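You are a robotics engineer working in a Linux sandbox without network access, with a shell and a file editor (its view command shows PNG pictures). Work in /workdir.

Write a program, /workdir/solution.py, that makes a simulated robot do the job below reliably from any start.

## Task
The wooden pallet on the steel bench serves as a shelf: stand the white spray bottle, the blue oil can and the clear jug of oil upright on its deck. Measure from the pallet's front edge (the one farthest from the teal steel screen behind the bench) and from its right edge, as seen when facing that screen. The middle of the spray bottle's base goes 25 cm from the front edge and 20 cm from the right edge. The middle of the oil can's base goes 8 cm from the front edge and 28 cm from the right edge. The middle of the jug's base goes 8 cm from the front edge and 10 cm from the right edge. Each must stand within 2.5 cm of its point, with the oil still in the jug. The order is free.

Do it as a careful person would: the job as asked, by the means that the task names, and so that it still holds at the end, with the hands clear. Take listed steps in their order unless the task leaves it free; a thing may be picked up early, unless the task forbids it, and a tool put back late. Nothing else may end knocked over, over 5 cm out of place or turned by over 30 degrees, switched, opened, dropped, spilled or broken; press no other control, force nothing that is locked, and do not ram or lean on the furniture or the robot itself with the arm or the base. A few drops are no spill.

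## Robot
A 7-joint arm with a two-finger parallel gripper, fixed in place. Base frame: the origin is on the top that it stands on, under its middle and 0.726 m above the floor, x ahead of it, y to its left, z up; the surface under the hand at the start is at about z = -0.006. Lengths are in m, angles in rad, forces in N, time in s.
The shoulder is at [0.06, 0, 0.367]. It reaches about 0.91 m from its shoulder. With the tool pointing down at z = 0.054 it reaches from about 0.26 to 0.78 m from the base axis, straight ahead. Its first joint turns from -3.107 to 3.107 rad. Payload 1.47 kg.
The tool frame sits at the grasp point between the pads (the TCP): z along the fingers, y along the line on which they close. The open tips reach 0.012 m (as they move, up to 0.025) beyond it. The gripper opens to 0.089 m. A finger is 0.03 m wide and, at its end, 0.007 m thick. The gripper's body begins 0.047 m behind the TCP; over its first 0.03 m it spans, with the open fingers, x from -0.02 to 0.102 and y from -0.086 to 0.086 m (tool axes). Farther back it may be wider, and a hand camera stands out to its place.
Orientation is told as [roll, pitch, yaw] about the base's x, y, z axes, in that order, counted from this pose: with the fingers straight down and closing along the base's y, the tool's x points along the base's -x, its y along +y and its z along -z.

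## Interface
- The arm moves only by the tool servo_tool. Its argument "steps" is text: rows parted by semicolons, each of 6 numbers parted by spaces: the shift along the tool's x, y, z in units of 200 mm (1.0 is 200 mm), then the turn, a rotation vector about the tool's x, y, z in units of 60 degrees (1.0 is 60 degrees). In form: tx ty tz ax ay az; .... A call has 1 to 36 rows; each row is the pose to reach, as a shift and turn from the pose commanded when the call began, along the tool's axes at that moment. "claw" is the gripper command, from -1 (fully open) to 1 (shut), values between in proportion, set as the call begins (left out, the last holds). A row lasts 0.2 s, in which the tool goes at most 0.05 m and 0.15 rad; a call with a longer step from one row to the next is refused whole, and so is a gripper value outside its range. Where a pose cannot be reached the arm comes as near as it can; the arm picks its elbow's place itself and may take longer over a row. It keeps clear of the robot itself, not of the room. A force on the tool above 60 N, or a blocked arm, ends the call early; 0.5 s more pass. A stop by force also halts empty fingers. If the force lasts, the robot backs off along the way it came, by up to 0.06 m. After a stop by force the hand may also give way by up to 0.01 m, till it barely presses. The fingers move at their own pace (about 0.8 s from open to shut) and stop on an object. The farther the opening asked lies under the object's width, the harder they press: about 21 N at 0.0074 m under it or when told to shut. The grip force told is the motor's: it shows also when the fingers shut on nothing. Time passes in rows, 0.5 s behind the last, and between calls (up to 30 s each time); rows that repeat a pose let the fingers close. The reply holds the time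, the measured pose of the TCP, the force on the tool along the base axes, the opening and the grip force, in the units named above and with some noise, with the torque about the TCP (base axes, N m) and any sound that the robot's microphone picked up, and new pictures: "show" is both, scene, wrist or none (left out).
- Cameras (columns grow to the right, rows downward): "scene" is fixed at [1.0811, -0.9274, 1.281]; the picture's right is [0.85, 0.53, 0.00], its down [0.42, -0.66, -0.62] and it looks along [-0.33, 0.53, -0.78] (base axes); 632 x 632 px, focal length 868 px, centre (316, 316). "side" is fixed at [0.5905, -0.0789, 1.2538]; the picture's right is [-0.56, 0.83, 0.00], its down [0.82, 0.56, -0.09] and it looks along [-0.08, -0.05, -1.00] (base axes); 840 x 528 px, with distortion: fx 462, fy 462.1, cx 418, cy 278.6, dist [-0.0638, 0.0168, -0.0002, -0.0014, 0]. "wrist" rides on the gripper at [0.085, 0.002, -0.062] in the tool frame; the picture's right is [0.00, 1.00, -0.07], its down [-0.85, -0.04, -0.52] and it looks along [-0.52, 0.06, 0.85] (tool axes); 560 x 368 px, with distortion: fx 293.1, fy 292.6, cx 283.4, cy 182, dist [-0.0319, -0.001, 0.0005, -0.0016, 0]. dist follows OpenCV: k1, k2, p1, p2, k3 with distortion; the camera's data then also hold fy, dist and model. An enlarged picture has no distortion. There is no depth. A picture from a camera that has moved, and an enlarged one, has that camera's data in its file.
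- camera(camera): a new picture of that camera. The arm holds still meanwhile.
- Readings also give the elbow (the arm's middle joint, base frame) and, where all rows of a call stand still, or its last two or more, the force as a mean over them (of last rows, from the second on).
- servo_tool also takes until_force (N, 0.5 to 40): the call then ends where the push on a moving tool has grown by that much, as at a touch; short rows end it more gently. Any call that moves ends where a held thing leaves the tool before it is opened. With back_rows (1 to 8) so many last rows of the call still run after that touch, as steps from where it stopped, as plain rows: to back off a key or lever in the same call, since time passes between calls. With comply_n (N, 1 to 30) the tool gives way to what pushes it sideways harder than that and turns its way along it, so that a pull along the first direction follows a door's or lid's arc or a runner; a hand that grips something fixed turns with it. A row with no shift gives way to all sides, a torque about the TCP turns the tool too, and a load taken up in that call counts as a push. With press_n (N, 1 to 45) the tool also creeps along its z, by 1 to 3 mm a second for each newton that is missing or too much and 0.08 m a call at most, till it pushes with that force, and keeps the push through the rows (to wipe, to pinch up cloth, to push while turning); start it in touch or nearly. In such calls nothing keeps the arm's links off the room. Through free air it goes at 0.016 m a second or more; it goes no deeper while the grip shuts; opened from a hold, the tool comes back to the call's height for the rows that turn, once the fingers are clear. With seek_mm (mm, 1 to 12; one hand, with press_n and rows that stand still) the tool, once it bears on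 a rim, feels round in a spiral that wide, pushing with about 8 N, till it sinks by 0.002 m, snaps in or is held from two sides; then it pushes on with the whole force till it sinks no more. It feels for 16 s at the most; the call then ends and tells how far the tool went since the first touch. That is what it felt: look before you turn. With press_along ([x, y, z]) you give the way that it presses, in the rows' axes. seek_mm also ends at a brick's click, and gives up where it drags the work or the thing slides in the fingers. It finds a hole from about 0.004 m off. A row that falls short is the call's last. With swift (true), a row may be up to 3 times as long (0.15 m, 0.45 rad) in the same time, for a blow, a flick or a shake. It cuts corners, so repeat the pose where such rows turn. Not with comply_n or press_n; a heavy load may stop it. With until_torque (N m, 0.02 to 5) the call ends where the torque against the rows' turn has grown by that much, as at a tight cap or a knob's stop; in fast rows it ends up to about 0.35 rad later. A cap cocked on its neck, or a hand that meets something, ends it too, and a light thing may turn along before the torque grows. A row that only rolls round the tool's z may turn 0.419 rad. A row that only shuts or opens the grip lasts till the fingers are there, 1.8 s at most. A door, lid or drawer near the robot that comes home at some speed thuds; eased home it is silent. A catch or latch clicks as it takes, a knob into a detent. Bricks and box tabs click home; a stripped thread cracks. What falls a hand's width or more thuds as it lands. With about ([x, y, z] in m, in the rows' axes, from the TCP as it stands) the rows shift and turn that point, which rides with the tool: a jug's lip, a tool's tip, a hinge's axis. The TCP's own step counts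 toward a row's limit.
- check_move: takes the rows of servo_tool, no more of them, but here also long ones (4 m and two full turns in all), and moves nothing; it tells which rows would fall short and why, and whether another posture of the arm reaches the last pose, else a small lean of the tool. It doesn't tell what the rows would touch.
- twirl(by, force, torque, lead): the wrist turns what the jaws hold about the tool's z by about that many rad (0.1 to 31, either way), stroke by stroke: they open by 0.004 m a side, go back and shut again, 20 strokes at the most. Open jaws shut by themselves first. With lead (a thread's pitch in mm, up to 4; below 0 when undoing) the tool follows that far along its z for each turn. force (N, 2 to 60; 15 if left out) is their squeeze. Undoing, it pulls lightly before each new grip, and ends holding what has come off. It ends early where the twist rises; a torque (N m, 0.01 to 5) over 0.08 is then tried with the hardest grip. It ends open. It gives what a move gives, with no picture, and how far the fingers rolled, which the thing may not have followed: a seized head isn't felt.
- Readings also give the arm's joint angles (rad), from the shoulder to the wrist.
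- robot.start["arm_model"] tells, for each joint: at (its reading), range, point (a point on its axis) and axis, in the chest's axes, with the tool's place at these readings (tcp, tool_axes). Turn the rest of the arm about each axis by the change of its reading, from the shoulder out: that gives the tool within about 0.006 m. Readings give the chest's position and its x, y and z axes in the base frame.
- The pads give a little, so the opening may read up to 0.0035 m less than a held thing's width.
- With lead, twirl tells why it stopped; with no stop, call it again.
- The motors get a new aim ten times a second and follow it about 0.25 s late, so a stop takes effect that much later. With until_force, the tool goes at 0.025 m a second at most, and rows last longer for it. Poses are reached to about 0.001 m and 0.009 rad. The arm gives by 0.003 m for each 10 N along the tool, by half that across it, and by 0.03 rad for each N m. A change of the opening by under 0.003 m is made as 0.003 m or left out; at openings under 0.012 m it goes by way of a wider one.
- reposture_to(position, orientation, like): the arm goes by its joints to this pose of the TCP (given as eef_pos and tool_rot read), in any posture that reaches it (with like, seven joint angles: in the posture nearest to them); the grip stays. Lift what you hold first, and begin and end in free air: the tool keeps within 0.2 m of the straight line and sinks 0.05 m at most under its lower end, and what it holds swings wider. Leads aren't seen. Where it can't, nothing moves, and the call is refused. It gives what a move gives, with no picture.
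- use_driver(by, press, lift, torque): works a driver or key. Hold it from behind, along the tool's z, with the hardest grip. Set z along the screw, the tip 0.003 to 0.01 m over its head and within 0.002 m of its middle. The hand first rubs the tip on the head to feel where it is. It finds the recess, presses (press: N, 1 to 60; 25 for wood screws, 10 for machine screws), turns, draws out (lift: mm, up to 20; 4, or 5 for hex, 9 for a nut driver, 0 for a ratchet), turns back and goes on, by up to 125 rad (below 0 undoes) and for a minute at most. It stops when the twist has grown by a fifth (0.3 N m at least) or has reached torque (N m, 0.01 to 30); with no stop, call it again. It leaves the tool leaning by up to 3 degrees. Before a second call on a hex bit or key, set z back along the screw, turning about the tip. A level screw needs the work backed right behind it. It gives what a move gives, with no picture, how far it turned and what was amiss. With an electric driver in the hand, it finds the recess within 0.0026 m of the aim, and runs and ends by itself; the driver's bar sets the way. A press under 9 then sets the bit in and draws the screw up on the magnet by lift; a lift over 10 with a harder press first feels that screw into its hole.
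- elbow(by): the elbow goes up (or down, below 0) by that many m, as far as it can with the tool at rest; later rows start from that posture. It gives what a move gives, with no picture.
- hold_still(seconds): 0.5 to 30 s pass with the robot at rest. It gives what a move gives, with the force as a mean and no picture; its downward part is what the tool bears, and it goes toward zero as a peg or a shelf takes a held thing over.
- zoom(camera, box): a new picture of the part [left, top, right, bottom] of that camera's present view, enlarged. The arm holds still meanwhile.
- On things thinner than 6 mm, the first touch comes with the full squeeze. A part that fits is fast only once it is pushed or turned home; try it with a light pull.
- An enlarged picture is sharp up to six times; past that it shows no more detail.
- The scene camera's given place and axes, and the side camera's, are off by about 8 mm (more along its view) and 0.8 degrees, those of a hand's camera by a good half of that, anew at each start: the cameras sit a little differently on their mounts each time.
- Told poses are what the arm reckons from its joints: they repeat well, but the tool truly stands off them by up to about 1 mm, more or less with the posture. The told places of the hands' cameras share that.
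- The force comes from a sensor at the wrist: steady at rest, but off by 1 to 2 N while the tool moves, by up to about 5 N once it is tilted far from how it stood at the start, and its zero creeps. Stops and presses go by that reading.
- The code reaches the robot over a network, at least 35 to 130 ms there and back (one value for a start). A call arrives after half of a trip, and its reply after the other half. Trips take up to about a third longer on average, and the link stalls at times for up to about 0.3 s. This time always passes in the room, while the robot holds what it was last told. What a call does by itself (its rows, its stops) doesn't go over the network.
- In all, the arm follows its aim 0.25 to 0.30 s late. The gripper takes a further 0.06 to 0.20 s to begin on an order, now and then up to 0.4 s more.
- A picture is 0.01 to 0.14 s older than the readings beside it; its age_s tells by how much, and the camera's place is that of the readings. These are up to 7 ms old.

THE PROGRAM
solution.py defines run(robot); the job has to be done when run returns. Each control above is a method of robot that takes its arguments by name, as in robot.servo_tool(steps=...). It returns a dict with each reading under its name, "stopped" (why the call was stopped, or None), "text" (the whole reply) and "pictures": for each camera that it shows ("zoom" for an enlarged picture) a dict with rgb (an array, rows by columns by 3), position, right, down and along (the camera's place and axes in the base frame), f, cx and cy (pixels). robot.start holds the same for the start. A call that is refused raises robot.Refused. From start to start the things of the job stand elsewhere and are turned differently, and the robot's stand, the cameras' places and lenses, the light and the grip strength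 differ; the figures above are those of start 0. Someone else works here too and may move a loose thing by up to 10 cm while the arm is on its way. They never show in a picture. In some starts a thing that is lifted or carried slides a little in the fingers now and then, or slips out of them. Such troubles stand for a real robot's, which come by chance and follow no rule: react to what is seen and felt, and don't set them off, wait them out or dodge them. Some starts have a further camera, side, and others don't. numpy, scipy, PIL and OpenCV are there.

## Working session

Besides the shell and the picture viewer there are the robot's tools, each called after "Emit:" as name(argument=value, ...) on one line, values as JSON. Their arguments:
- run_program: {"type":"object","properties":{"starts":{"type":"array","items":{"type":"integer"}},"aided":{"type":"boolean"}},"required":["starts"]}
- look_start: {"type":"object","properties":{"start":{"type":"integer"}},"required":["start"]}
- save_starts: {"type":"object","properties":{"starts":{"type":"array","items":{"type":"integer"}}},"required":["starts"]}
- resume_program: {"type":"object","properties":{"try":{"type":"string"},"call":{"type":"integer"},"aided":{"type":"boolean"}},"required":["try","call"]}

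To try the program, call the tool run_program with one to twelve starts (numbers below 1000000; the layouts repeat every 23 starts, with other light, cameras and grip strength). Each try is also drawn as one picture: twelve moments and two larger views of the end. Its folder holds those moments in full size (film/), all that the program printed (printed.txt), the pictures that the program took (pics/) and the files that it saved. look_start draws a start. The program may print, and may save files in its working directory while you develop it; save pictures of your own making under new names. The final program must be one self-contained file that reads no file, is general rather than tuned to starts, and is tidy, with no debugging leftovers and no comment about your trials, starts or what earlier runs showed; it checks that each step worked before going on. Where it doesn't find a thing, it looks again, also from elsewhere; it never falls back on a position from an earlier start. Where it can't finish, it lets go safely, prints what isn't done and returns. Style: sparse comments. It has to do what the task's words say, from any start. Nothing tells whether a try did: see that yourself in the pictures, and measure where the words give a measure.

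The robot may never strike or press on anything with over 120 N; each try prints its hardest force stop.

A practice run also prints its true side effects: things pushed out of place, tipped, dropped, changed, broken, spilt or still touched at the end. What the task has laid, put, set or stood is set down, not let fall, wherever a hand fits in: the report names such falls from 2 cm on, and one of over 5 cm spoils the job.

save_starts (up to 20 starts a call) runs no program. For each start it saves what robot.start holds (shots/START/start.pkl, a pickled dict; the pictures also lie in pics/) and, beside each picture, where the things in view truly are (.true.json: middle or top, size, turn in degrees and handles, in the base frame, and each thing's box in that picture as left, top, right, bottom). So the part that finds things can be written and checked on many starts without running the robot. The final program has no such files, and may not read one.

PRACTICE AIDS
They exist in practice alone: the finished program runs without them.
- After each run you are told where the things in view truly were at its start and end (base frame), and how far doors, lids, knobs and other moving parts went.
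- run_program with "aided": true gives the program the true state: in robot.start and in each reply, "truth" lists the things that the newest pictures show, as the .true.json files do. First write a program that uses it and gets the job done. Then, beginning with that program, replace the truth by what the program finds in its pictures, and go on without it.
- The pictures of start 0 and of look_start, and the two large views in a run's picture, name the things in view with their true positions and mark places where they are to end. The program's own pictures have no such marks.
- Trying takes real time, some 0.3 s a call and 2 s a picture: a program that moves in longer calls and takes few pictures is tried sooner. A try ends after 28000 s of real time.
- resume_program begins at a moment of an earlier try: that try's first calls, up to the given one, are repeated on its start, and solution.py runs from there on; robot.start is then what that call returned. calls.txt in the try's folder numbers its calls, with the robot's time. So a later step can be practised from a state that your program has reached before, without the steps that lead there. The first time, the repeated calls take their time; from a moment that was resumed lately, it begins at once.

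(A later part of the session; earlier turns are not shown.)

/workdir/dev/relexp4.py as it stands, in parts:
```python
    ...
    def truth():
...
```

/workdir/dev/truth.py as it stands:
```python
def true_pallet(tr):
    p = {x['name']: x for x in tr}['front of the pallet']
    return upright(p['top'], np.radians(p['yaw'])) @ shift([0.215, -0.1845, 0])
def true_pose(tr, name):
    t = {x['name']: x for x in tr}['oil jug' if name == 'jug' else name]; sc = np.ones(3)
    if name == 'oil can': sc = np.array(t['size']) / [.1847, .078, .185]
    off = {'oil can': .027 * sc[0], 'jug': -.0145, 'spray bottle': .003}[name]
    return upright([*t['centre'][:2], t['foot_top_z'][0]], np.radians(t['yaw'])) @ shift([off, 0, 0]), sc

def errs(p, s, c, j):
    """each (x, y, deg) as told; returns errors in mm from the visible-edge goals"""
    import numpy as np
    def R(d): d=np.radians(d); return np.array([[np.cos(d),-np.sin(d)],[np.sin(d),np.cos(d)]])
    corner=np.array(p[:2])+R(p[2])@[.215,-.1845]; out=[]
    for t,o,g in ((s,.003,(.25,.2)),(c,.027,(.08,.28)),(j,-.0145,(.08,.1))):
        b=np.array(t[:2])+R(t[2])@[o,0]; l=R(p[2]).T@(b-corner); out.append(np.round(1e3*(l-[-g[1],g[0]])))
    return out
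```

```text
truly, at the start (base frame, m): spray bottle middle [0.574, -0.081, 0.129], turned -176.0 degrees; front of the pallet top [0.626, -0.413, 0.124], turned -180.0 degrees; oil can middle [0.883, 0.035, 0.08], turned -93.0 degrees; oil jug middle [0.27, 0.058, 0.067], turned 178.0 degrees; flapped carton left flap middle [0.071, -0.457, 0.123], turned to 130.0 degrees (shut 0.0, open 130.0); steel sleeve middle [0.22, -0.391, 0.085], turned 139.0 degrees; rusty steel sleeve middle [0.173, -0.404, 0.087], turned 152.0 degrees; steel sleeve middle [0.253, -0.433, 0.075], turned -159.0 degrees; steel sleeve middle [0.255, -0.493, 0.064], turned 177.0 degrees; steel sleeve middle [0.228, -0.47, 0.059], turned -177.0 degrees; steel sleeve middle [0.23, -0.387, 0.062], turned -85.0 degrees; steel sleeve middle [0.272, -0.364, 0.069], turned -56.0 degrees; steel sleeve middle [0.278, -0.44, 0.06], turned -78.0 degrees; steel sleeve middle [0.189, -0.377, 0.061], turned -57.0 degrees; steel sleeve middle [0.189, -0.525, 0.059], turned -109.0 degrees; steel sleeve middle [0.175, -0.482, 0.054], turned -97.0 degrees
truly, at the end (base frame, m): spray bottle middle [0.614, -0.478, 0.259], turned 152.0 degrees; front of the pallet top [0.626, -0.413, 0.124], turned -180.0 degrees; oil can middle [0.702, -0.284, 0.21], turned -119.0 degrees; oil jug middle [0.5, -0.296, 0.197], turned 129.0 degrees; spray bottle trigger middle [0.646, -0.495, 0.349], turned to -0.0 degrees (shut 0.0, open 20.0); lined carton right flap middle [0.814, -0.446, 0.231], turned to 256.0 degrees (shut 0.0, open 256.0); paper wrapper middle [0.873, -0.315, 0.159], its own corners [[0.827, -0.332, 0.161], [0.92, -0.318, 0.161], [0.921, -0.298, 0.154], [0.825, -0.306, 0.154]], 29% lying open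; lined carton near flap middle [0.944, -0.208, 0.269], turned to 186.0 degrees (shut 0.0, open 186.0); paper wrapper middle [0.877, -0.345, 0.16], its own corners [[0.924, -0.329, 0.165], [0.829, -0.341, 0.164], [0.83, -0.361, 0.152], [0.925, -0.352, 0.152]], 28% lying open; paper wrapper middle [0.875, -0.333, 0.139], its own corners [[0.829, -0.35, 0.144], [0.923, -0.338, 0.144], [0.922, -0.314, 0.132], [0.826, -0.326, 0.134]], 29% lying open; paper wrapper middle [0.878, -0.36, 0.139], its own corners [[0.925, -0.343, 0.144], [0.83, -0.355, 0.143], [0.832, -0.379, 0.132], [0.927, -0.367, 0.134]], 28% lying open; paper wrapper middle [0.883, -0.406, 0.16], its own corners [[0.836, -0.423, 0.162], [0.929, -0.408, 0.162], [0.93, -0.389, 0.154], [0.834, -0.398, 0.154]], 28% lying open; paper wrapper middle [0.882, -0.393, 0.139], its own corners [[0.835, -0.409, 0.145], [0.93, -0.396, 0.144], [0.928, -0.375, 0.132], [0.833, -0.386, 0.132]], 29% lying open; loose paper wrapper middle [0.714, -0.171, 0.003], its own corners [[0.759, -0.149, -0.001], [0.665, -0.17, -0.002], [0.672, -0.204, -0.006], [0.766, -0.183, -0.004]], 38% lying open; paper wrapper middle [0.887, -0.436, 0.16], its own corners [[0.933, -0.419, 0.163], [0.84, -0.432, 0.162], [0.839, -0.452, 0.15], [0.935, -0.444, 0.151]], 29% lying open; paper wrapper middle [0.972, -0.286, 0.14], its own corners [[1.018, -0.269, 0.142], [0.924, -0.281, 0.142], [0.925, -0.307, 0.133], [1.021, -0.294, 0.137]], 29% lying open
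truly, parts that move: flapped carton left flap turns from 0 (shut) to 130 (open) degrees: 130 at the start, 130 to 130 on the way, 130 at the end; spray bottle trigger turns from 0 (shut) to 20 (open) degrees: -0 at the start, -0 to -0 on the way, -0 at the end; lined carton near flap turns from 0 (shut) to 186 (open) degrees: 186 at the start, 186 to 186 on the way, 186 at the end; lined carton right flap turns from 0 (shut) to 256 (open) degrees: 256 at the start, 256 to 256 on the way, 256 at the end; waste carton right flap turns from 0 (shut) to 174 (open) degrees: 174 at the start, 174 to 174 on the way, 174 at the end
The spray bottle stands 1 mm from its point.
The oil can stands 1 mm from its point.
The jug stands 1 mm from its point.

start 910719: the program ran to its end; ended at 277 s after 138 calls; force stops 0; side effects: none; picture: runs/041_start910719/film.png
truly, at the start (base frame, m): spray bottle middle [0.365, -0.245, 0.132], turned 180.0 degrees; front of the pallet top [0.7, -0.438, 0.127], turned 180.0 degrees; oil can middle [0.519, -0.018, 0.088], turned -94.0 degrees; oil jug middle [0.265, 0.044, 0.069], turned 174.0 degrees; spray bottle trigger middle [0.401, -0.245, 0.222], turned to -0.0 degrees (shut 0.0, open 20.0)
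truly, at the end (base frame, m): spray bottle middle [0.687, -0.505, 0.262], turned 121.0 degrees; front of the pallet top [0.7, -0.438, 0.127], turned 180.0 degrees; oil can middle [0.781, -0.31, 0.218], turned -128.0 degrees; oil jug middle [0.571, -0.327, 0.199], turned 159.0 degrees; spray bottle trigger middle [0.706, -0.536, 0.352], turned to -0.0 degrees (shut 0.0, open 20.0); lined carton right flap middle [0.887, -0.472, 0.234], turned to 256.0 degrees (shut 0.0, open 256.0); paper wrapper middle [0.947, -0.341, 0.162], its own corners [[0.901, -0.358, 0.164], [0.994, -0.344, 0.163], [0.995, -0.324, 0.156], [0.899, -0.332, 0.156]], 29% lying open; lined carton near flap middle [1.019, -0.235, 0.272], turned to 186.0 degrees (shut 0.0, open 186.0); paper wrapper middle [0.946, -0.325, 0.142], its own corners [[0.993, -0.308, 0.146], [0.898, -0.32, 0.146], [0.9, -0.344, 0.135], [0.995, -0.333, 0.136]], 30% lying open; paper wrapper middle [0.951, -0.371, 0.163], its own corners [[0.998, -0.355, 0.167], [0.904, -0.367, 0.167], [0.904, -0.387, 0.155], [0.999, -0.379, 0.154]], 28% lying open; paper wrapper middle [0.949, -0.359, 0.142], its own corners [[0.903, -0.376, 0.146], [0.998, -0.364, 0.146], [0.996, -0.34, 0.134], [0.901, -0.352, 0.137]], 29% lying open; paper wrapper middle [0.953, -0.386, 0.142], its own corners [[0.999, -0.369, 0.146], [0.905, -0.381, 0.146], [0.906, -0.405, 0.135], [1.001, -0.394, 0.137]], 28% lying open; paper wrapper middle [0.957, -0.432, 0.162], its own corners [[0.91, -0.449, 0.164], [1.003, -0.435, 0.164], [1.004, -0.415, 0.157], [0.908, -0.424, 0.157]], 28% lying open; paper wrapper middle [0.956, -0.419, 0.142], its own corners [[0.909, -0.435, 0.148], [1.004, -0.423, 0.147], [1.003, -0.402, 0.135], [0.907, -0.412, 0.135]], 29%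 lying open; loose paper wrapper middle [0.79, -0.197, 0.006], its own corners [[0.835, -0.175, 0.001], [0.74, -0.195, 0.0], [0.747, -0.229, -0.003], [0.842, -0.209, -0.001]], 38% lying open; paper wrapper middle [0.961, -0.462, 0.162], its own corners [[1.007, -0.446, 0.166], [0.913, -0.458, 0.165], [0.913, -0.478, 0.152], [1.008, -0.471, 0.154]], 29% lying open
truly, parts that move: spray bottle trigger turns from 0 (shut) to 20 (open) degrees: -0 at the start, -0 to -0 on the way, -0 at the end; lined carton right flap turns from 0 (shut) to 256 (open) degrees: 256 at the start, 256 to 256 on the way, 256 at the end; lined carton near flap turns from 0 (shut) to 186 (open) degrees: 186 at the start, 186 to 186 on the way, 186 at the end
The spray bottle stands 1 mm from its point.
The oil can stands 1 mm from its point.
The jug stands 1 mm from its point.

start 52237: the program ran to its end; ended at 289 s after 148 calls; force stops 0; side effects: none; picture: runs/041_start52237/film.png
truly, at the start (base frame, m): spray bottle middle [0.608, 0.256, 0.127], turned -138.0 degrees; front of the pallet top [0.866, 0.166, 0.122], turned -141.0 degrees; oil can middle [0.533, 0.384, 0.09], turned -49.0 degrees; oil jug middle [0.239, 0.054, 0.065], turned -136.0 degrees
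truly, at the end (base frame, m): spray bottle middle [0.897, 0.108, 0.257], turned -141.0 degrees; front of the pallet top [0.866, 0.166, 0.122], turned -141.0 degrees; oil can middle [0.844, 0.318, 0.22], turned -80.0 degrees; oil jug middle [0.705, 0.158, 0.195], turned -96.0 degrees; spray bottle trigger middle [0.925, 0.131, 0.347], turned to -0.0 degrees (shut 0.0, open 20.0); lined carton right flap middle [1.033, 0.257, 0.229], turned to 256.0 degrees (shut 0.0, open 256.0); paper wrapper middle [0.997, 0.397, 0.157], its own corners [[0.971, 0.354, 0.159], [1.035, 0.424, 0.159], [1.023, 0.44, 0.152], [0.954, 0.373, 0.152]], 29% lying open; lined carton near flap middle [0.985, 0.524, 0.267], turned to 186.0 degrees (shut 0.0, open 186.0); paper wrapper middle [0.986, 0.409, 0.137], its own corners [[1.011, 0.451, 0.141], [0.945, 0.382, 0.141], [0.961, 0.364, 0.13], [1.028, 0.433, 0.132]], 30% lying open; paper wrapper middle [1.018, 0.376, 0.158], its own corners [[1.045, 0.418, 0.163], [0.979, 0.349, 0.162], [0.992, 0.333, 0.15], [1.061, 0.4, 0.15]], 28% lying open; paper wrapper middle [1.01, 0.384, 0.137], its own corners [[0.984, 0.342, 0.142], [1.05, 0.411, 0.142], [1.034, 0.428, 0.13], [0.967, 0.359, 0.132]], 29% lying open; paper wrapper middle [1.029, 0.365, 0.137], its own corners [[1.055, 0.407, 0.142], [0.989, 0.338, 0.141], [1.005, 0.321, 0.13], [1.072, 0.39, 0.132]], 28% lying open; paper wrapper middle [1.062, 0.332, 0.158], its own corners [[1.036, 0.289, 0.16], [1.099, 0.359, 0.16], [1.088, 0.375, 0.152], [1.019, 0.308, 0.152]], 28% lying open; paper wrapper middle [1.052, 0.342, 0.137], its own corners [[1.026, 0.3, 0.143], [1.092, 0.369, 0.142], [1.078, 0.384, 0.13], [1.01, 0.316, 0.13]], 29% lying open; loose paper wrapper middle [0.783, 0.409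, 0.001], its own corners [[0.804, 0.454, -0.003], [0.744, 0.379, -0.004], [0.771, 0.358, -0.008], [0.831, 0.433, -0.006]], 38% lying open; paper wrapper middle [1.083, 0.311, 0.158], its own corners [[1.109, 0.353, 0.161], [1.044, 0.284, 0.16], [1.057, 0.269, 0.148], [1.126, 0.335, 0.149]], 29% lying open
truly, parts that move: flapped carton left flap turns from 0 (shut) to 130 (open) degrees: 130 at the start, 130 to 130 on the way, 130 at the end; spray bottle trigger turns from 0 (shut) to 20 (open) degrees: -0 at the start, -0 to -0 on the way, -0 at the end; lined carton right flap turns from 0 (shut) to 256 (open) degrees: 256 at the start, 256 to 256 on the way, 256 at the end; lined carton near flap turns from 0 (shut) to 186 (open) degrees: 186 at the start, 186 to 186 on the way, 186 at the end; flapped carton near flap turns from 0 (shut) to 186 (open) degrees: 186 at the start, 186 to 186 on the way, 186 at the end
The spray bottle stands 1 mm from its point.
The oil can stands 1 mm from its point.
The jug stands 3 mm from its point.

start 706199: the program ran to its end; ended at 306 s after 158 calls; force stops 0; side effects: none; picture: runs/041_start706199/film.png
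truly, at the start (base frame, m): spray bottle middle [0.378, 0.214, 0.133], turned -129.0 degrees; front of the pallet top [0.855, 0.295, 0.128], turned -134.0 degrees; oil can middle [0.415, 0.55, 0.084], turned -47.0 degrees; oil jug middle [0.21, 0.213, 0.07], turned -106.0 degrees; spray bottle trigger middle [0.401, 0.242, 0.223], turned to -0.0 degrees (shut 0.0, open 20.0); flapped carton left flap middle [0.499, -0.134, 0.127], turned to 130.0 degrees (shut 0.0, open 130.0); flapped carton near flap middle [0.325, -0.089, 0.092], turned to 186.0 degrees (shut 0.0, open 186.0); crumpled plastic bag middle [0.419, -0.214, 0.12]; rusty steel sleeve middle [0.589, -0.006, 0.091], turned -170.0 degrees; steel sleeve middle [0.559, 0.008, 0.064], turned 35.0 degrees; steel sleeve middle [0.618, 0.033, 0.088], turned 176.0 degrees; steel sleeve middle [0.545, 0.064, 0.052], turned 40.0 degrees; steel sleeve middle [0.585, 0.026, 0.065], turned -19.0 degrees; flapped carton right flap middle [0.339, -0.278, 0.105], turned to 178.0 degrees (shut 0.0, open 178.0); steel sleeve middle [0.623, 0.042, 0.066], turned -47.0 degrees; steel sleeve middle [0.526, 0.023, 0.016], turned -55.0 degrees
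truly, at the end (base frame, m): spray bottle middle [0.886, 0.23, 0.263], turned 131.0 degrees; front of the pallet top [0.855, 0.295, 0.128], turned -134.0 degrees; oil can middle [0.817, 0.438, 0.214], turned -74.0 degrees; oil jug middle [0.685, 0.288, 0.2], turned 163.0 degrees; lined carton right flap middle [1.01, 0.406, 0.235], turned to 256.0 degrees (shut 0.0, open 256.0); paper wrapper middle [0.957, 0.54, 0.163], its own corners [[0.937, 0.495, 0.165], [0.991, 0.571, 0.165], [0.978, 0.586, 0.157], [0.917, 0.511, 0.158]], 29% lying open; lined carton near flap middle [0.93, 0.665, 0.273], turned to 186.0 degrees (shut 0.0, open 186.0); paper wrapper middle [0.981, 0.522, 0.164], its own corners [[1.002, 0.566, 0.169], [0.945, 0.49, 0.168], [0.96, 0.476, 0.156], [1.02, 0.551, 0.155]], 28% lying open; paper wrapper middle [0.993, 0.512, 0.143], its own corners [[1.013, 0.557, 0.147], [0.956, 0.481, 0.147], [0.974, 0.465, 0.136], [1.032, 0.542, 0.138]], 28% lying open; paper wrapper middle [1.029, 0.483, 0.164], its own corners [[1.009, 0.438, 0.166], [1.063, 0.515, 0.166], [1.05, 0.529, 0.158], [0.989, 0.454, 0.158]], 28% lying open; paper wrapper middle [1.019, 0.492, 0.143], its own corners [[0.998, 0.447, 0.149], [1.055, 0.524, 0.148], [1.039, 0.537, 0.136], [0.98, 0.461, 0.136]], 29% lying open; loose paper wrapper middle [0.743, 0.526, 0.007], its own corners [[0.759, 0.574, 0.003], [0.708, 0.492, 0.002], [0.737, 0.474, -0.002], [0.788, 0.555, 0.0]], 38% lying open; paper wrapper middle [1.053, 0.465, 0.163], its own corners [[1.074, 0.51, 0.167], [1.018, 0.434, 0.166], [1.032, 0.42, 0.154], [1.092, 0.494, 0.155]], 29% lying open; paper wrapper middle [1.067, 0.454, 0.144], its own corners [[1.046, 0.409, 0.149], [1.103, 0.485, 0.149], [1.087, 0.499, 0.135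], [1.029, 0.423, 0.137]], 28% lying open; steel sleeve middle [1.04, 0.599, 0.165], turned -128.0 degrees; paper wrapper middle [1.039, 0.601, 0.164], its own corners [[1.061, 0.644, 0.171], [1.005, 0.568, 0.17], [1.017, 0.556, 0.154], [1.077, 0.632, 0.156]], 28% lying open
truly, parts that move: spray bottle trigger turns from 0 (shut) to 20 (open) degrees: -0 at the start, -0 to -0 on the way, -0 at the end; flapped carton left flap turns from 0 (shut) to 130 (open) degrees: 130 at the start, 130 to 130 on the way, 130 at the end; flapped carton near flap turns from 0 (shut) to 186 (open) degrees: 186 at the start, 186 to 186 on the way, 186 at the end; flapped carton right flap turns from 0 (shut) to 178 (open) degrees: 178 at the start, 178 to 178 on the way, 178 at the end; lined carton right flap turns from 0 (shut) to 256 (open) degrees: 256 at the start, 256 to 256 on the way, 256 at the end; small carton near flap turns from 0 (shut) to 172 (open) degrees: 172 at the start, 172 to 172 on the way, 172 at the end; lined carton near flap turns from 0 (shut) to 186 (open) degrees: 186 at the start, 186 to 186 on the way, 186 at the end
The spray bottle stands 9 mm from its point.
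The oil can stands 1 mm from its point.
The jug stands 1 mm from its point.

start 498710: the program ran to its end; ended at 396 s after 190 calls; force stops 0; side effects: none; picture: runs/041_start498710/film.png
truly, at the start (base frame, m): spray bottle middle [0.257, 0.443, 0.13], turned -132.0 degrees; front of the pallet top [0.743, 0.215, 0.125], turned -134.0 degrees; oil can middle [0.637, 0.734, 0.092], turned -47.0 degrees; oil jug middle [0.331, 0.13, 0.067], turned -138.0 degrees; spray bottle trigger middle [0.282, 0.47, 0.22], turned to -0.0 degrees (shut 0.0, open 20.0); steel sleeve middle [0.469, -0.028, 0.085], turned -166.0 degrees
truly, at the end (base frame, m): spray bottle middle [0.781, 0.157, 0.26], turned 142.0 degrees; front of the pallet top [0.743, 0.215, 0.125], turned -134.0 degrees; oil can middle [0.695, 0.359, 0.222], turned -65.0 degrees; oil jug middle [0.572, 0.199, 0.197], turned -150.0 degrees; spray bottle trigger middle [0.81, 0.135, 0.35], turned to -0.0 degrees (shut 0.0, open 20.0); lined carton right flap middle [0.897, 0.326, 0.232], turned to 256.0 degrees (shut 0.0, open 256.0); paper wrapper middle [0.844, 0.46, 0.16], its own corners [[0.824, 0.415, 0.162], [0.879, 0.492, 0.162], [0.865, 0.506, 0.154], [0.805, 0.432, 0.155]], 29% lying open; paper wrapper middle [0.868, 0.443, 0.161], its own corners [[0.889, 0.487, 0.166], [0.833, 0.411, 0.165], [0.848, 0.397, 0.153], [0.907, 0.472, 0.152]], 28% lying open; paper wrapper middle [0.832, 0.471, 0.14], its own corners [[0.852, 0.516, 0.144], [0.795, 0.44, 0.144], [0.813, 0.424, 0.133], [0.871, 0.501, 0.135]], 30% lying open; lined carton near flap middle [0.817, 0.586, 0.27], turned to 186.0 degrees (shut 0.0, open 186.0); paper wrapper middle [0.858, 0.45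, 0.14], its own corners [[0.838, 0.404, 0.145], [0.896, 0.481, 0.144], [0.878, 0.496, 0.133], [0.82, 0.419, 0.135]], 29% lying open; paper wrapper middle [0.881, 0.433, 0.14], its own corners [[0.901, 0.478, 0.144], [0.844, 0.402, 0.144], [0.862, 0.386, 0.133], [0.92, 0.463, 0.135]], 28% lying open; paper wrapper middle [0.916, 0.404, 0.161], its own corners [[0.897, 0.359, 0.163], [0.951, 0.436, 0.163], [0.937, 0.45, 0.155], [0.877, 0.375, 0.155]], 28% lying open; paper wrapper middle [0.906, 0.413, 0.14], its own corners [[0.885, 0.368, 0.146], [0.942, 0.444, 0.145], [0.926, 0.458, 0.133], [0.868, 0.382, 0.133]], 29% lying open; paper wrapper middle [0.941, 0.386, 0.16], its own corners [[0.961, 0.431, 0.164], [0.905, 0.355, 0.163], [0.919, 0.341, 0.151], [0.98, 0.415, 0.152]], 29% lying open; paper wrapper middle [0.928, 0.396, 0.14], its own corners [[0.948, 0.441, 0.143], [0.891, 0.365, 0.143], [0.91, 0.348, 0.134], [0.968, 0.425, 0.136]], 29% lying open
truly, parts that move: spray bottle trigger turns from 0 (shut) to 20 (open) degrees: -0 at the start, -0 to -0 on the way, -0 at the end; flapped carton left flap turns from 0 (shut) to 130 (open) degrees: 130 at the start, 130 to 130 on the way, 130 at the end; flapped carton right flap turns from 0 (shut) to 178 (open) degrees: 178 at the start, 178 to 178 on the way, 178 at the end; lined carton near flap turns from 0 (shut) to 186 (open) degrees: 186 at the start, 186 to 186 on the way, 186 at the end; lined carton right flap turns from 0 (shut) to 256 (open) degrees: 256 at the start, 256 to 256 on the way, 256 at the end
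The spray bottle stands 1 mm from its point.
The oil can stands 4 mm from its point.
The jug stands 3 mm from its point.

start 670912: the program ran to its end; ended at 365 s after 169 calls; force stops 0; side effects: none; picture: runs/041_start670912/film.png
truly, at the start (base frame, m): spray bottle middle [0.341, 0.104, 0.126], turned -141.0 degrees; front of the pallet top [0.85, 0.146, 0.121], turned -142.0 degrees; oil can middle [0.618, 0.358, 0.084], turned -49.0 degrees; oil jug middle [0.327, 0.324, 0.064], turned -140.0 degrees; flapped carton left flap middle [0.441, -0.232, 0.12], turned to 130.0 degrees (shut 0.0, open 130.0); crumpled plastic bag middle [0.351, -0.301, 0.113]; flapped carton near flap middle [0.274, -0.165, 0.085], turned to 186.0 degrees (shut 0.0, open 186.0); spray bottle trigger middle [0.369, 0.126, 0.216], turned to -0.0 degrees (shut 0.0, open 20.0); rusty steel sleeve middle [0.532, -0.112, 0.084], turned -143.0 degrees; flapped carton right flap middle [0.263, -0.354, 0.098], turned to 178.0 degrees (shut 0.0, open 178.0); steel sleeve middle [0.499, -0.112, 0.057], turned 62.0 degrees; steel sleeve middle [0.541, -0.063, 0.082], turned -157.0 degrees; steel sleeve middle [0.461, -0.069, 0.045], turned 67.0 degrees; steel sleeve middle [0.515, -0.085, 0.058], turned 8.0 degrees; flapped carton middle [0.359, -0.289, 0.041], turned -146.0 degrees; steel sleeve middle [0.541, -0.053, 0.06], turned -20.0 degrees
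truly, at the end (base frame, m): spray bottle middle [0.881, 0.084, 0.256], turned 130.0 degrees; front of the pallet top [0.85, 0.146, 0.121], turned -142.0 degrees; oil can middle [0.836, 0.241, 0.214], turned 89.0 degrees; oil jug middle [0.682, 0.154, 0.194], turned -160.0 degrees; spray bottle trigger middle [0.904, 0.056, 0.346], turned to -0.0 degrees (shut 0.0, open 20.0); lined carton right flap middle [1.018, 0.236, 0.228], turned to 256.0 degrees (shut 0.0, open 256.0); paper wrapper middle [0.983, 0.376, 0.157], its own corners [[0.957, 0.333, 0.158], [1.022, 0.402, 0.158], [1.01, 0.418, 0.151], [0.94, 0.352, 0.151]], 29% lying open; paper wrapper middle [0.972, 0.388, 0.136], its own corners [[0.998, 0.43, 0.141], [0.932, 0.362, 0.14], [0.947, 0.344, 0.13], [1.015, 0.412, 0.131]], 30% lying open; lined carton near flap middle [0.973, 0.503, 0.266], turned to 186.0 degrees (shut 0.0, open 186.0); paper wrapper middle [1.005, 0.355, 0.157], its own corners [[1.032, 0.396, 0.162], [0.965, 0.328, 0.162], [0.978, 0.312, 0.149], [1.047, 0.378, 0.149]], 28% lying open; paper wrapper middle [0.996, 0.363, 0.136], its own corners [[0.97, 0.321, 0.141], [1.037, 0.389, 0.141], [1.021, 0.406, 0.129], [0.953, 0.338, 0.131]], 29% lying open; paper wrapper middle [1.015, 0.343, 0.137], its own corners [[1.041, 0.386, 0.141], [0.975, 0.317, 0.141], [0.991, 0.3, 0.129], [1.058, 0.368, 0.131]], 28% lying open; paper wrapper middle [1.047, 0.31, 0.157], its own corners [[1.022, 0.268, 0.159], [1.085, 0.337, 0.159], [1.074, 0.353, 0.152], [1.004, 0.286, 0.151]], 28% lying open; paper wrapper middle [1.038, 0.32, 0.137], its own corners [[1.012, 0.278, 0.142], [1.078, 0.347, 0.142], [1.064, 0.362, 0.129], [0.996, 0.295, 0.129]], 29% lying open; loose paper wrapper middle [0.77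, 0.39, 0.0], its own corners [[0.791, 0.435, -0.004], [0.73, 0.361, -0.005], [0.757, 0.339, -0.009], [0.818, 0.413, -0.006]], 38% lying open; paper wrapper middle [1.069, 0.289, 0.157], its own corners [[1.095, 0.331, 0.16], [1.03, 0.263, 0.16], [1.042, 0.247, 0.147], [1.111, 0.312, 0.149]], 29% lying open
truly, parts that move: flapped carton left flap turns from 0 (shut) to 130 (open) degrees: 130 at the start, 130 to 130 on the way, 130 at the end; flapped carton near flap turns from 0 (shut) to 186 (open) degrees: 186 at the start, 186 to 186 on the way, 186 at the end; spray bottle trigger turns from 0 (shut) to 20 (open) degrees: -0 at the start, -0 to -0 on the way, -0 at the end; flapped carton right flap turns from 0 (shut) to 178 (open) degrees: 178 at the start, 178 to 178 on the way, 178 at the end; lined carton right flap turns from 0 (shut) to 256 (open) degrees: 256 at the start, 256 to 256 on the way, 256 at the end; lined carton near flap turns from 0 (shut) to 186 (open) degrees: 186 at the start, 186 to 186 on the way, 186 at the end
The spray bottle stands 0 mm from its point.
The oil can stands 2 mm from its point.
The jug stands 3 mm from its point.
```

```bash
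cd /workdir && cat > /tmp/c.py <<'E'
import numpy as np
exec(open('dev/truth.py').read())
D={29522:((.066,-.647,134),(.009,-.681,110),(.213,-.614,-169),(.06,-.479,105)),
803339:((.833,.126,-141),(.864,.066,-162),(.809,.275,-73),(.663,.127,-148)),
102116:((.132,-.704,135),(.076,-.742,95),(.275,-.663,-156),(.118,-.536,122)),
96649:((.763,.256,-131),(.805,.202,-177),(.712,.395,-63),(.594,.237,-177)),
60649:((.689,-.453,176),(.668,-.513,155),(.77,-.327,-122),(.566,-.337,166)),
293603:((.766,.168,-135),(.801,.11,167),(.736,.259,88),(.596,.161,173)),
371565:((.626,-.413,-180),(.614,-.478,152),(.702,-.284,-119),(.5,-.296,129)),
910719:((.7,-.438,180),(.687,-.505,121),(.781,-.31,-128),(.571,-.327,159)),
52237:((.866,.166,-141),(.897,.108,-141),(.844,.318,-80),(.705,.158,-96)),
706199:((.855,.295,-134),(.886,.23,131),(.817,.438,-74),(.685,.288,163)),
498710:((.743,.215,-134),(.781,.157,142),(.695,.359,-65),(.572,.199,-150)),
670912:((.85,.146,-142),(.881,.084,130),(.836,.241,89),(.682,.154,-160))}
for k,v in D.items():
    e=errs(*v); print(k,[x.tolist() for x in e],'max %.0f'%max(np.linalg.norm(x) for x in e))
E
python3 /tmp/c.py
```

```text
29522 [[3.0, -2.0], [1.0, -2.0], [-3.0, -1.0]] max 4
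803339 [[1.0, -0.0], [-0.0, -1.0], [2.0, -1.0]] max 2
102116 [[0.0, -1.0], [3.0, -0.0], [-0.0, -1.0]] max 3
96649 [[0.0, -1.0], [4.0, -0.0], [0.0, -0.0]] max 4
60649 [[5.0, -5.0], [6.0, -3.0], [2.0, -0.0]] max 7
293603 [[3.0, -2.0], [2.0, 1.0], [1.0, 1.0]] max 4
371565 [[-0.0, -2.0], [2.0, -1.0], [2.0, -1.0]] max 2
910719 [[-0.0, -1.0], [1.0, -2.0], [0.0, -1.0]] max 2
52237 [[0.0, -1.0], [-0.0, -4.0], [5.0, -1.0]] max 5
706199 [[10.0, -1.0], [2.0, 1.0], [2.0, -0.0]] max 10
498710 [[1.0, -1.0], [4.0, -5.0], [1.0, -3.0]] max 6
670912 [[-1.0, -1.0], [1.0, 0.0], [-1.0, -1.0]] max 1
```

View /workdir/runs/041_start498710/film.png

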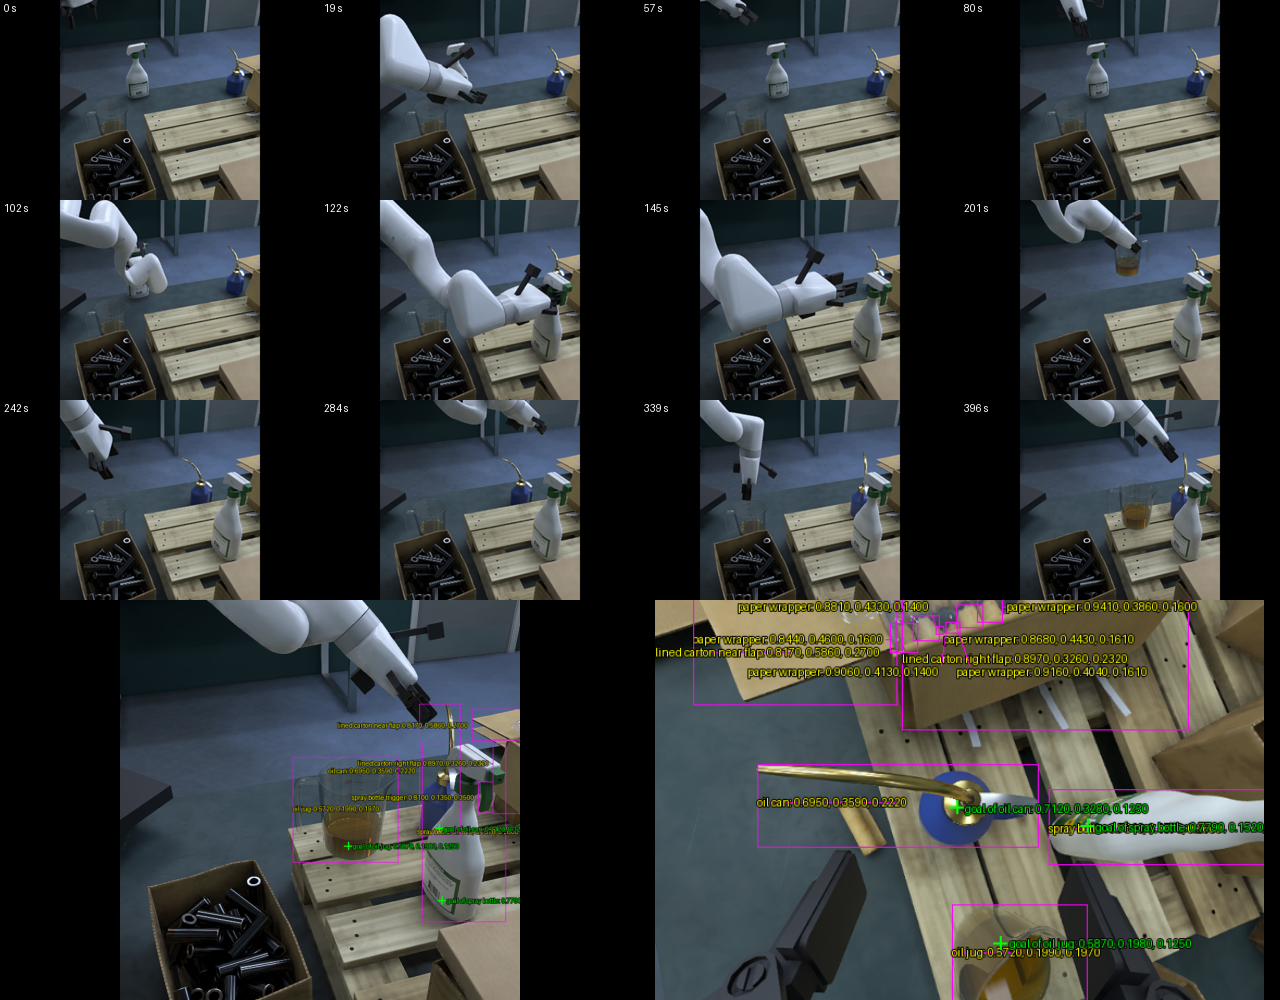

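View /workdir/runs/041_start60649/film.png

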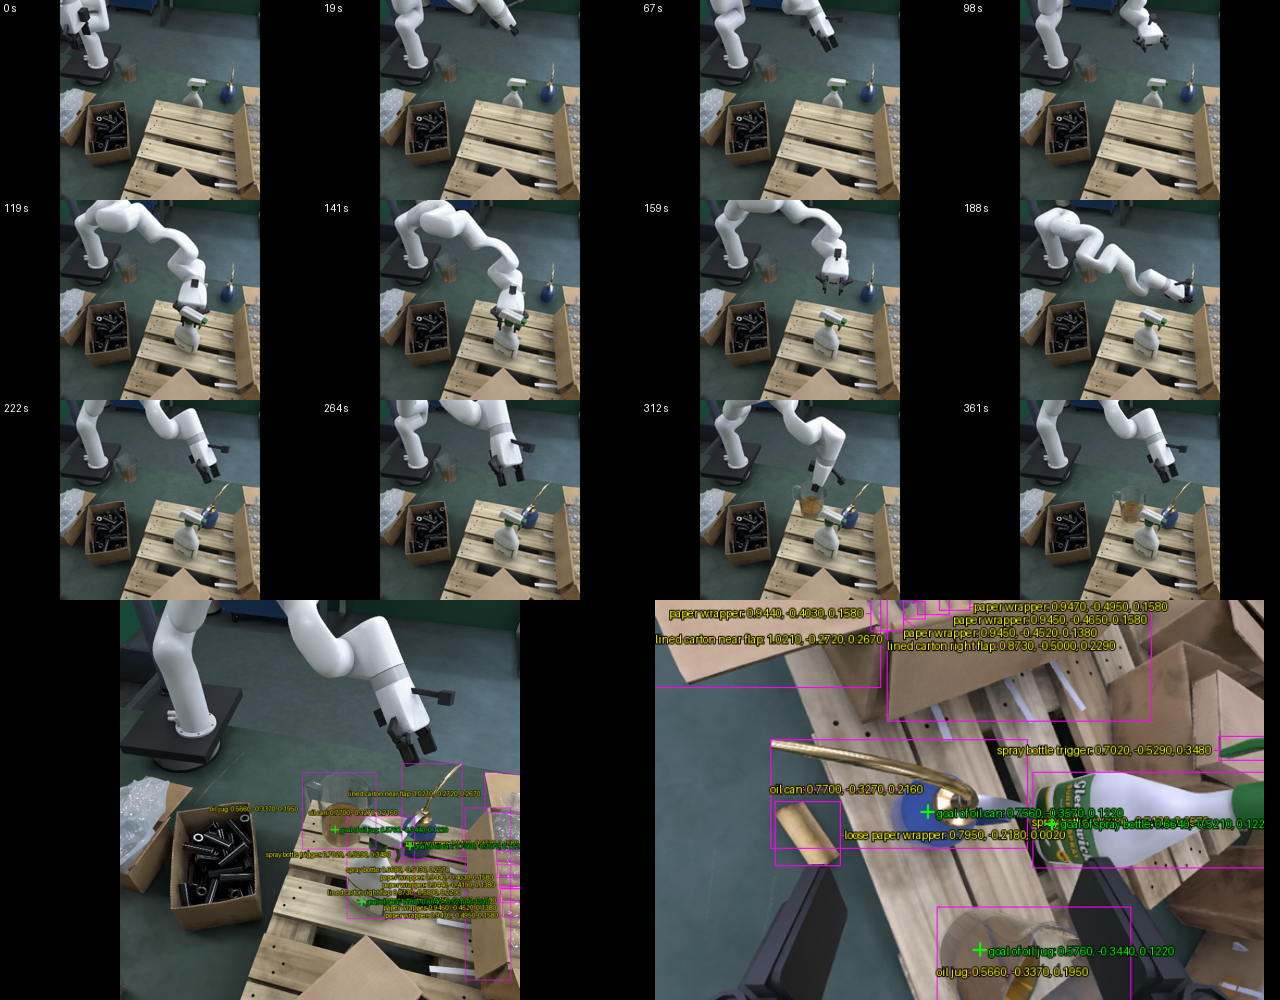

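Emit:
run_program(starts=[897679,301309,789393,359091,450276,760225,13839,135007,696255,426184,620048])

```text
start 897679: the program ran to its end; ended at 284 s after 138 calls; force stops 0; side effects: none; picture: runs/042_start897679/film.png
truly, at the start (base frame, m): spray bottle middle [0.527, 0.389, 0.134], turned -138.0 degrees; front of the pallet top [0.813, 0.173, 0.129], turned -138.0 degrees; oil can middle [0.513, 0.549, 0.095], turned -46.0 degrees; oil jug middle [0.409, 0.232, 0.072], turned -132.0 degrees; spray bottle trigger middle [0.554, 0.413, 0.225], turned to -0.0 degrees (shut 0.0, open 20.0)
truly, at the end (base frame, m): spray bottle middle [0.847, 0.115, 0.264], turned -154.0 degrees; front of the pallet top [0.813, 0.173, 0.129], turned -138.0 degrees; oil can middle [0.78, 0.32, 0.225], turned -71.0 degrees; oil jug middle [0.644, 0.168, 0.202], turned -150.0 degrees; spray bottle trigger middle [0.88, 0.131, 0.355], turned to -0.0 degrees (shut 0.0, open 20.0); lined carton right flap middle [0.975, 0.272, 0.237], turned to 256.0 degrees (shut 0.0, open 256.0); paper wrapper middle [0.932, 0.41, 0.165], its own corners [[0.908, 0.366, 0.166], [0.968, 0.439, 0.166], [0.956, 0.454, 0.159], [0.89, 0.384, 0.159]], 29% lying open; lined carton near flap middle [0.914, 0.537, 0.274], turned to 186.0 degrees (shut 0.0, open 186.0); paper wrapper middle [0.92, 0.421, 0.145], its own corners [[0.943, 0.465, 0.149], [0.881, 0.393, 0.148], [0.898, 0.376, 0.138], [0.961, 0.448, 0.139]], 30% lying open; paper wrapper middle [0.954, 0.391, 0.166], its own corners [[0.979, 0.433, 0.17], [0.917, 0.361, 0.17], [0.93, 0.347, 0.157], [0.995, 0.417, 0.157]], 28% lying open; paper wrapper middle [0.945, 0.398, 0.145], its own corners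 [[0.922, 0.354, 0.149], [0.984, 0.427, 0.149], [0.967, 0.443, 0.137], [0.904, 0.371, 0.139]], 29% lying open; paper wrapper middle [0.966, 0.38, 0.145], its own corners [[0.989, 0.424, 0.149], [0.927, 0.352, 0.149], [0.944, 0.335, 0.138], [1.007, 0.407, 0.139]], 28% lying open; paper wrapper middle [1.0, 0.349, 0.165], its own corners [[0.977, 0.305, 0.167], [1.036, 0.378, 0.167], [1.024, 0.393, 0.16], [0.958, 0.322, 0.16]], 28% lying open; paper wrapper middle [0.99, 0.358, 0.145], its own corners [[0.966, 0.315, 0.151], [1.028, 0.387, 0.15], [1.013, 0.402, 0.137], [0.949, 0.33, 0.138]], 29% lying open; loose paper wrapper middle [0.718, 0.412, 0.009], its own corners [[0.737, 0.458, 0.004], [0.68, 0.38, 0.003], [0.708, 0.36, 0.0], [0.764, 0.437, 0.002]], 38% lying open; paper wrapper middle [1.022, 0.329, 0.165], its own corners [[1.046, 0.373, 0.169], [0.985, 0.3, 0.168], [0.998, 0.285, 0.155], [1.064, 0.355, 0.157]], 29% lying open
truly, parts that move: spray bottle trigger turns from 0 (shut) to 20 (open) degrees: -0 at the start, -0 to -0 on the way, -0 at the end; flapped carton left flap turns from 0 (shut) to 130 (open) degrees: 130 at the start, 130 to 130 on the way, 130 at the end; flapped carton right flap turns from 0 (shut) to 178 (open) degrees: 178 at the start, 178 to 178 on the way, 178 at the end; lined carton right flap turns from 0 (shut) to 256 (open) degrees: 256 at the start, 256 to 256 on the way, 256 at the end; lined carton near flap turns from 0 (shut) to 186 (open) degrees: 186 at the start, 186 to 186 on the way, 186 at the end
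The spray bottle stands 0 mm from its point.
The oil can stands 1 mm from its point.
The jug stands 2 mm from its point.

start 301309: the program ran to its end; ended at 279 s after 144 calls; force stops 0; side effects: none; picture: runs/042_start301309/film.png
truly, at the start (base frame, m): spray bottle middle [0.423, 0.349, 0.131], turned -138.0 degrees; front of the pallet top [0.852, 0.205, 0.126], turned -137.0 degrees; oil can middle [0.576, 0.483, 0.082], turned -42.0 degrees; oil jug middle [0.342, 0.09, 0.068], turned -133.0 degrees; spray bottle trigger middle [0.45, 0.374, 0.221], turned to -0.0 degrees (shut 0.0, open 20.0)
truly, at the end (base frame, m): spray bottle middle [0.887, 0.146, 0.261], turned 144.0 degrees; front of the pallet top [0.852, 0.205, 0.126], turned -137.0 degrees; oil can middle [0.822, 0.352, 0.212], turned -75.0 degrees; oil jug middle [0.688, 0.195, 0.198], turned -133.0 degrees; spray bottle trigger middle [0.917, 0.124, 0.351], turned to -0.0 degrees (shut 0.0, open 20.0); lined carton right flap middle [1.013, 0.306, 0.233], turned to 256.0 degrees (shut 0.0, open 256.0); paper wrapper middle [0.968, 0.443, 0.161], its own corners [[0.946, 0.399, 0.163], [1.005, 0.473, 0.163], [0.992, 0.488, 0.155], [0.927, 0.417, 0.156]], 29% lying open; lined carton near flap middle [0.949, 0.57, 0.271], turned to 186.0 degrees (shut 0.0, open 186.0); paper wrapper middle [0.956, 0.455, 0.141], its own corners [[0.979, 0.498, 0.145], [0.918, 0.426, 0.145], [0.935, 0.409, 0.134], [0.998, 0.482, 0.136]], 30% lying open; paper wrapper middle [0.991, 0.424, 0.162], its own corners [[1.015, 0.467, 0.167], [0.954, 0.394, 0.166], [0.968, 0.38, 0.154], [1.032, 0.451, 0.153]], 28% lying open; paper wrapper middle [0.982, 0.432, 0.141],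 its own corners [[0.959, 0.388, 0.146], [1.021, 0.461, 0.145], [1.004, 0.477, 0.134], [0.941, 0.404, 0.136]], 29% lying open; paper wrapper middle [1.003, 0.414, 0.141], its own corners [[1.026, 0.458, 0.145], [0.964, 0.385, 0.145], [0.981, 0.368, 0.134], [1.044, 0.441, 0.136]], 28% lying open; paper wrapper middle [1.037, 0.383, 0.162], its own corners [[1.014, 0.339, 0.164], [1.073, 0.413, 0.164], [1.06, 0.427, 0.156], [0.996, 0.356, 0.156]], 28% lying open; loose paper wrapper middle [0.754, 0.442, 0.005], its own corners [[0.773, 0.489, 0.001], [0.717, 0.41, 0.0], [0.745, 0.39, -0.004], [0.801, 0.469, -0.002]], 38% lying open; paper wrapper middle [1.027, 0.392, 0.141], its own corners [[1.004, 0.348, 0.147], [1.065, 0.422, 0.146], [1.05, 0.436, 0.134], [0.987, 0.364, 0.134]], 29% lying open; paper wrapper middle [1.06, 0.364, 0.161], its own corners [[1.083, 0.407, 0.165], [1.023, 0.334, 0.164], [1.036, 0.319, 0.152], [1.101, 0.39, 0.153]], 29% lying open
truly, parts that move: spray bottle trigger turns from 0 (shut) to 20 (open) degrees: -0 at the start, -0 to -0 on the way, -0 at the end; flapped carton left flap turns from 0 (shut) to 130 (open) degrees: 130 at the start, 130 to 130 on the way, 130 at the end; flapped carton right flap turns from 0 (shut) to 178 (open) degrees: 178 at the start, 178 to 178 on the way, 178 at the end; strapped carton right flap turns from 0 (shut) to 135 (open) degrees: 135 at the start, 135 to 135 on the way, 135 at the end; lined carton right flap turns from 0 (shut) to 256 (open) degrees: 256 at the start, 256 to 256 on the way, 256 at the end; lined carton near flap turns from 0 (shut) to 186 (open) degrees: 186 at the start, 186 to 186 on the way, 186 at the end; flapped carton near flap turns from 0 (shut) to 186 (open) degrees: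 186 at the start, 186 to 186 on the way, 186 at the end
The spray bottle stands 0 mm from its point.
The oil can stands 1 mm from its point.
The jug stands 3 mm from its point.

start 789393: the program ran to its end; ended at 349 s after 174 calls; force stops 0; side effects: none; picture: runs/042_start789393/film.png
truly, at the start (base frame, m): spray bottle middle [0.354, 0.476, 0.128], turned -135.0 degrees; front of the pallet top [0.816, 0.283, 0.123], turned -134.0 degrees; oil can middle [0.588, 0.476, 0.09], turned -47.0 degrees; oil jug middle [0.296, 0.22, 0.065], turned -138.0 degrees; steel sleeve middle [0.489, -0.008, 0.083], turned -171.0 degrees; steel sleeve middle [0.501, 0.077, 0.063], turned 47.0 degrees; steel sleeve middle [0.502, 0.049, 0.068], turned -6.0 degrees; steel sleeve middle [0.411, 0.006, 0.047], turned 52.0 degrees; rusty steel sleeve middle [0.469, -0.053, 0.086], turned -157.0 degrees; steel sleeve middle [0.459, 0.026, 0.044], turned -133.0 degrees; steel sleeve middle [0.493, 0.002, 0.061], turned -34.0 degrees; steel sleeve middle [0.459, -0.023, 0.06], turned -6.0 degrees; steel sleeve middle [0.437, -0.045, 0.059], turned 47.0 degrees; steel sleeve middle [0.506, 0.047, 0.041], turned -26.0 degrees; steel sleeve middle [0.542, -0.01, 0.074], turned -108.0 degrees; flapped carton near flap middle [0.286, -0.102, 0.087], turned to 186.0 degrees (shut 0.0, open 186.0)
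truly, at the end (base frame, m): spray bottle middle [0.851, 0.228, 0.258], turned 151.0 degrees; front of the pallet top [0.816, 0.283, 0.123], turned -134.0 degrees; oil can middle [0.774, 0.429, 0.22], turned -70.0 degrees; oil jug middle [0.648, 0.269, 0.195], turned -156.0 degrees; lined carton right flap middle [0.97, 0.394, 0.23], turned to 256.0 degrees (shut 0.0, open 256.0); paper wrapper middle [0.917, 0.528, 0.158], its own corners [[0.897, 0.483, 0.16], [0.952, 0.56, 0.16], [0.938, 0.574, 0.152], [0.877, 0.499, 0.153]], 29% lying open; lined carton near flap middle [0.89, 0.653, 0.268], turned to 186.0 degrees (shut 0.0, open 186.0); paper wrapper middle [0.941, 0.51, 0.159], its own corners [[0.962, 0.555, 0.164], [0.906, 0.478, 0.163], [0.921, 0.465, 0.151], [0.98, 0.539, 0.15]], 28% lying open; paper wrapper middle [0.953, 0.5, 0.138], its own corners [[0.974, 0.546, 0.142], [0.916, 0.469, 0.142], [0.935, 0.454, 0.131], [0.993, 0.53, 0.133]], 28% lying open; paper wrapper middle [0.989, 0.472, 0.159], its own corners [[0.97, 0.426, 0.161], [1.024, 0.503, 0.161], [1.01, 0.517, 0.153], [0.95, 0.442, 0.153]], 28% lying open; paper wrapper middle [0.979, 0.48, 0.138], its own corners [[0.958, 0.435, 0.144], [1.015, 0.512, 0.143], [0.999, 0.526, 0.131], [0.941, 0.449, 0.131]], 29% lying open; loose paper wrapper middle [0.704, 0.514, 0.002], its own corners [[0.719, 0.562, -0.002], [0.668, 0.48, -0.003], [0.698, 0.461, -0.007], [0.748, 0.543, -0.005]], 38% lying open; paper wrapper middle [1.014, 0.454, 0.158], its own corners [[1.034, 0.499, 0.162], [0.978, 0.422, 0.161], [0.992, 0.408, 0.149], [1.053, 0.482, 0.15]], 29% lying open; paper wrapper middle [1.028, 0.442, 0.139], its own corners [[1.007, 0.398, 0.144], [1.064, 0.474, 0.144], [1.048, 0.488, 0.13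], [0.989, 0.411, 0.132]], 28% lying open; paper wrapper middle [1.0, 0.589, 0.159], its own corners [[1.022, 0.633, 0.166], [0.965, 0.556, 0.165], [0.978, 0.545, 0.149], [1.037, 0.62, 0.151]], 28% lying open; paper wrapper middle [0.992, 0.598, 0.138], its own corners [[0.971, 0.553, 0.144], [1.028, 0.63, 0.143], [1.013, 0.643, 0.131], [0.954, 0.567, 0.131]], 29% lying open
truly, parts that move: flapped carton near flap turns from 0 (shut) to 186 (open) degrees: 186 at the start, 186 to 186 on the way, 186 at the end; spray bottle trigger turns from 0 (shut) to 20 (open) degrees: -0 at the start, -0 to -0 on the way, -0 at the end; flapped carton left flap turns from 0 (shut) to 130 (open) degrees: 130 at the start, 130 to 130 on the way, 130 at the end; strapped carton right flap turns from 0 (shut) to 135 (open) degrees: 135 at the start, 135 to 135 on the way, 135 at the end; flapped carton right flap turns from 0 (shut) to 178 (open) degrees: 178 at the start, 178 to 178 on the way, 178 at the end; lined carton right flap turns from 0 (shut) to 256 (open) degrees: 256 at the start, 256 to 256 on the way, 256 at the end; lined carton near flap turns from 0 (shut) to 186 (open) degrees: 186 at the start, 186 to 186 on the way, 186 at the end; small carton near flap turns from 0 (shut) to 172 (open) degrees: 172 at the start, 172 to 172 on the way, 172 at the end
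The spray bottle stands 4 mm from its point.
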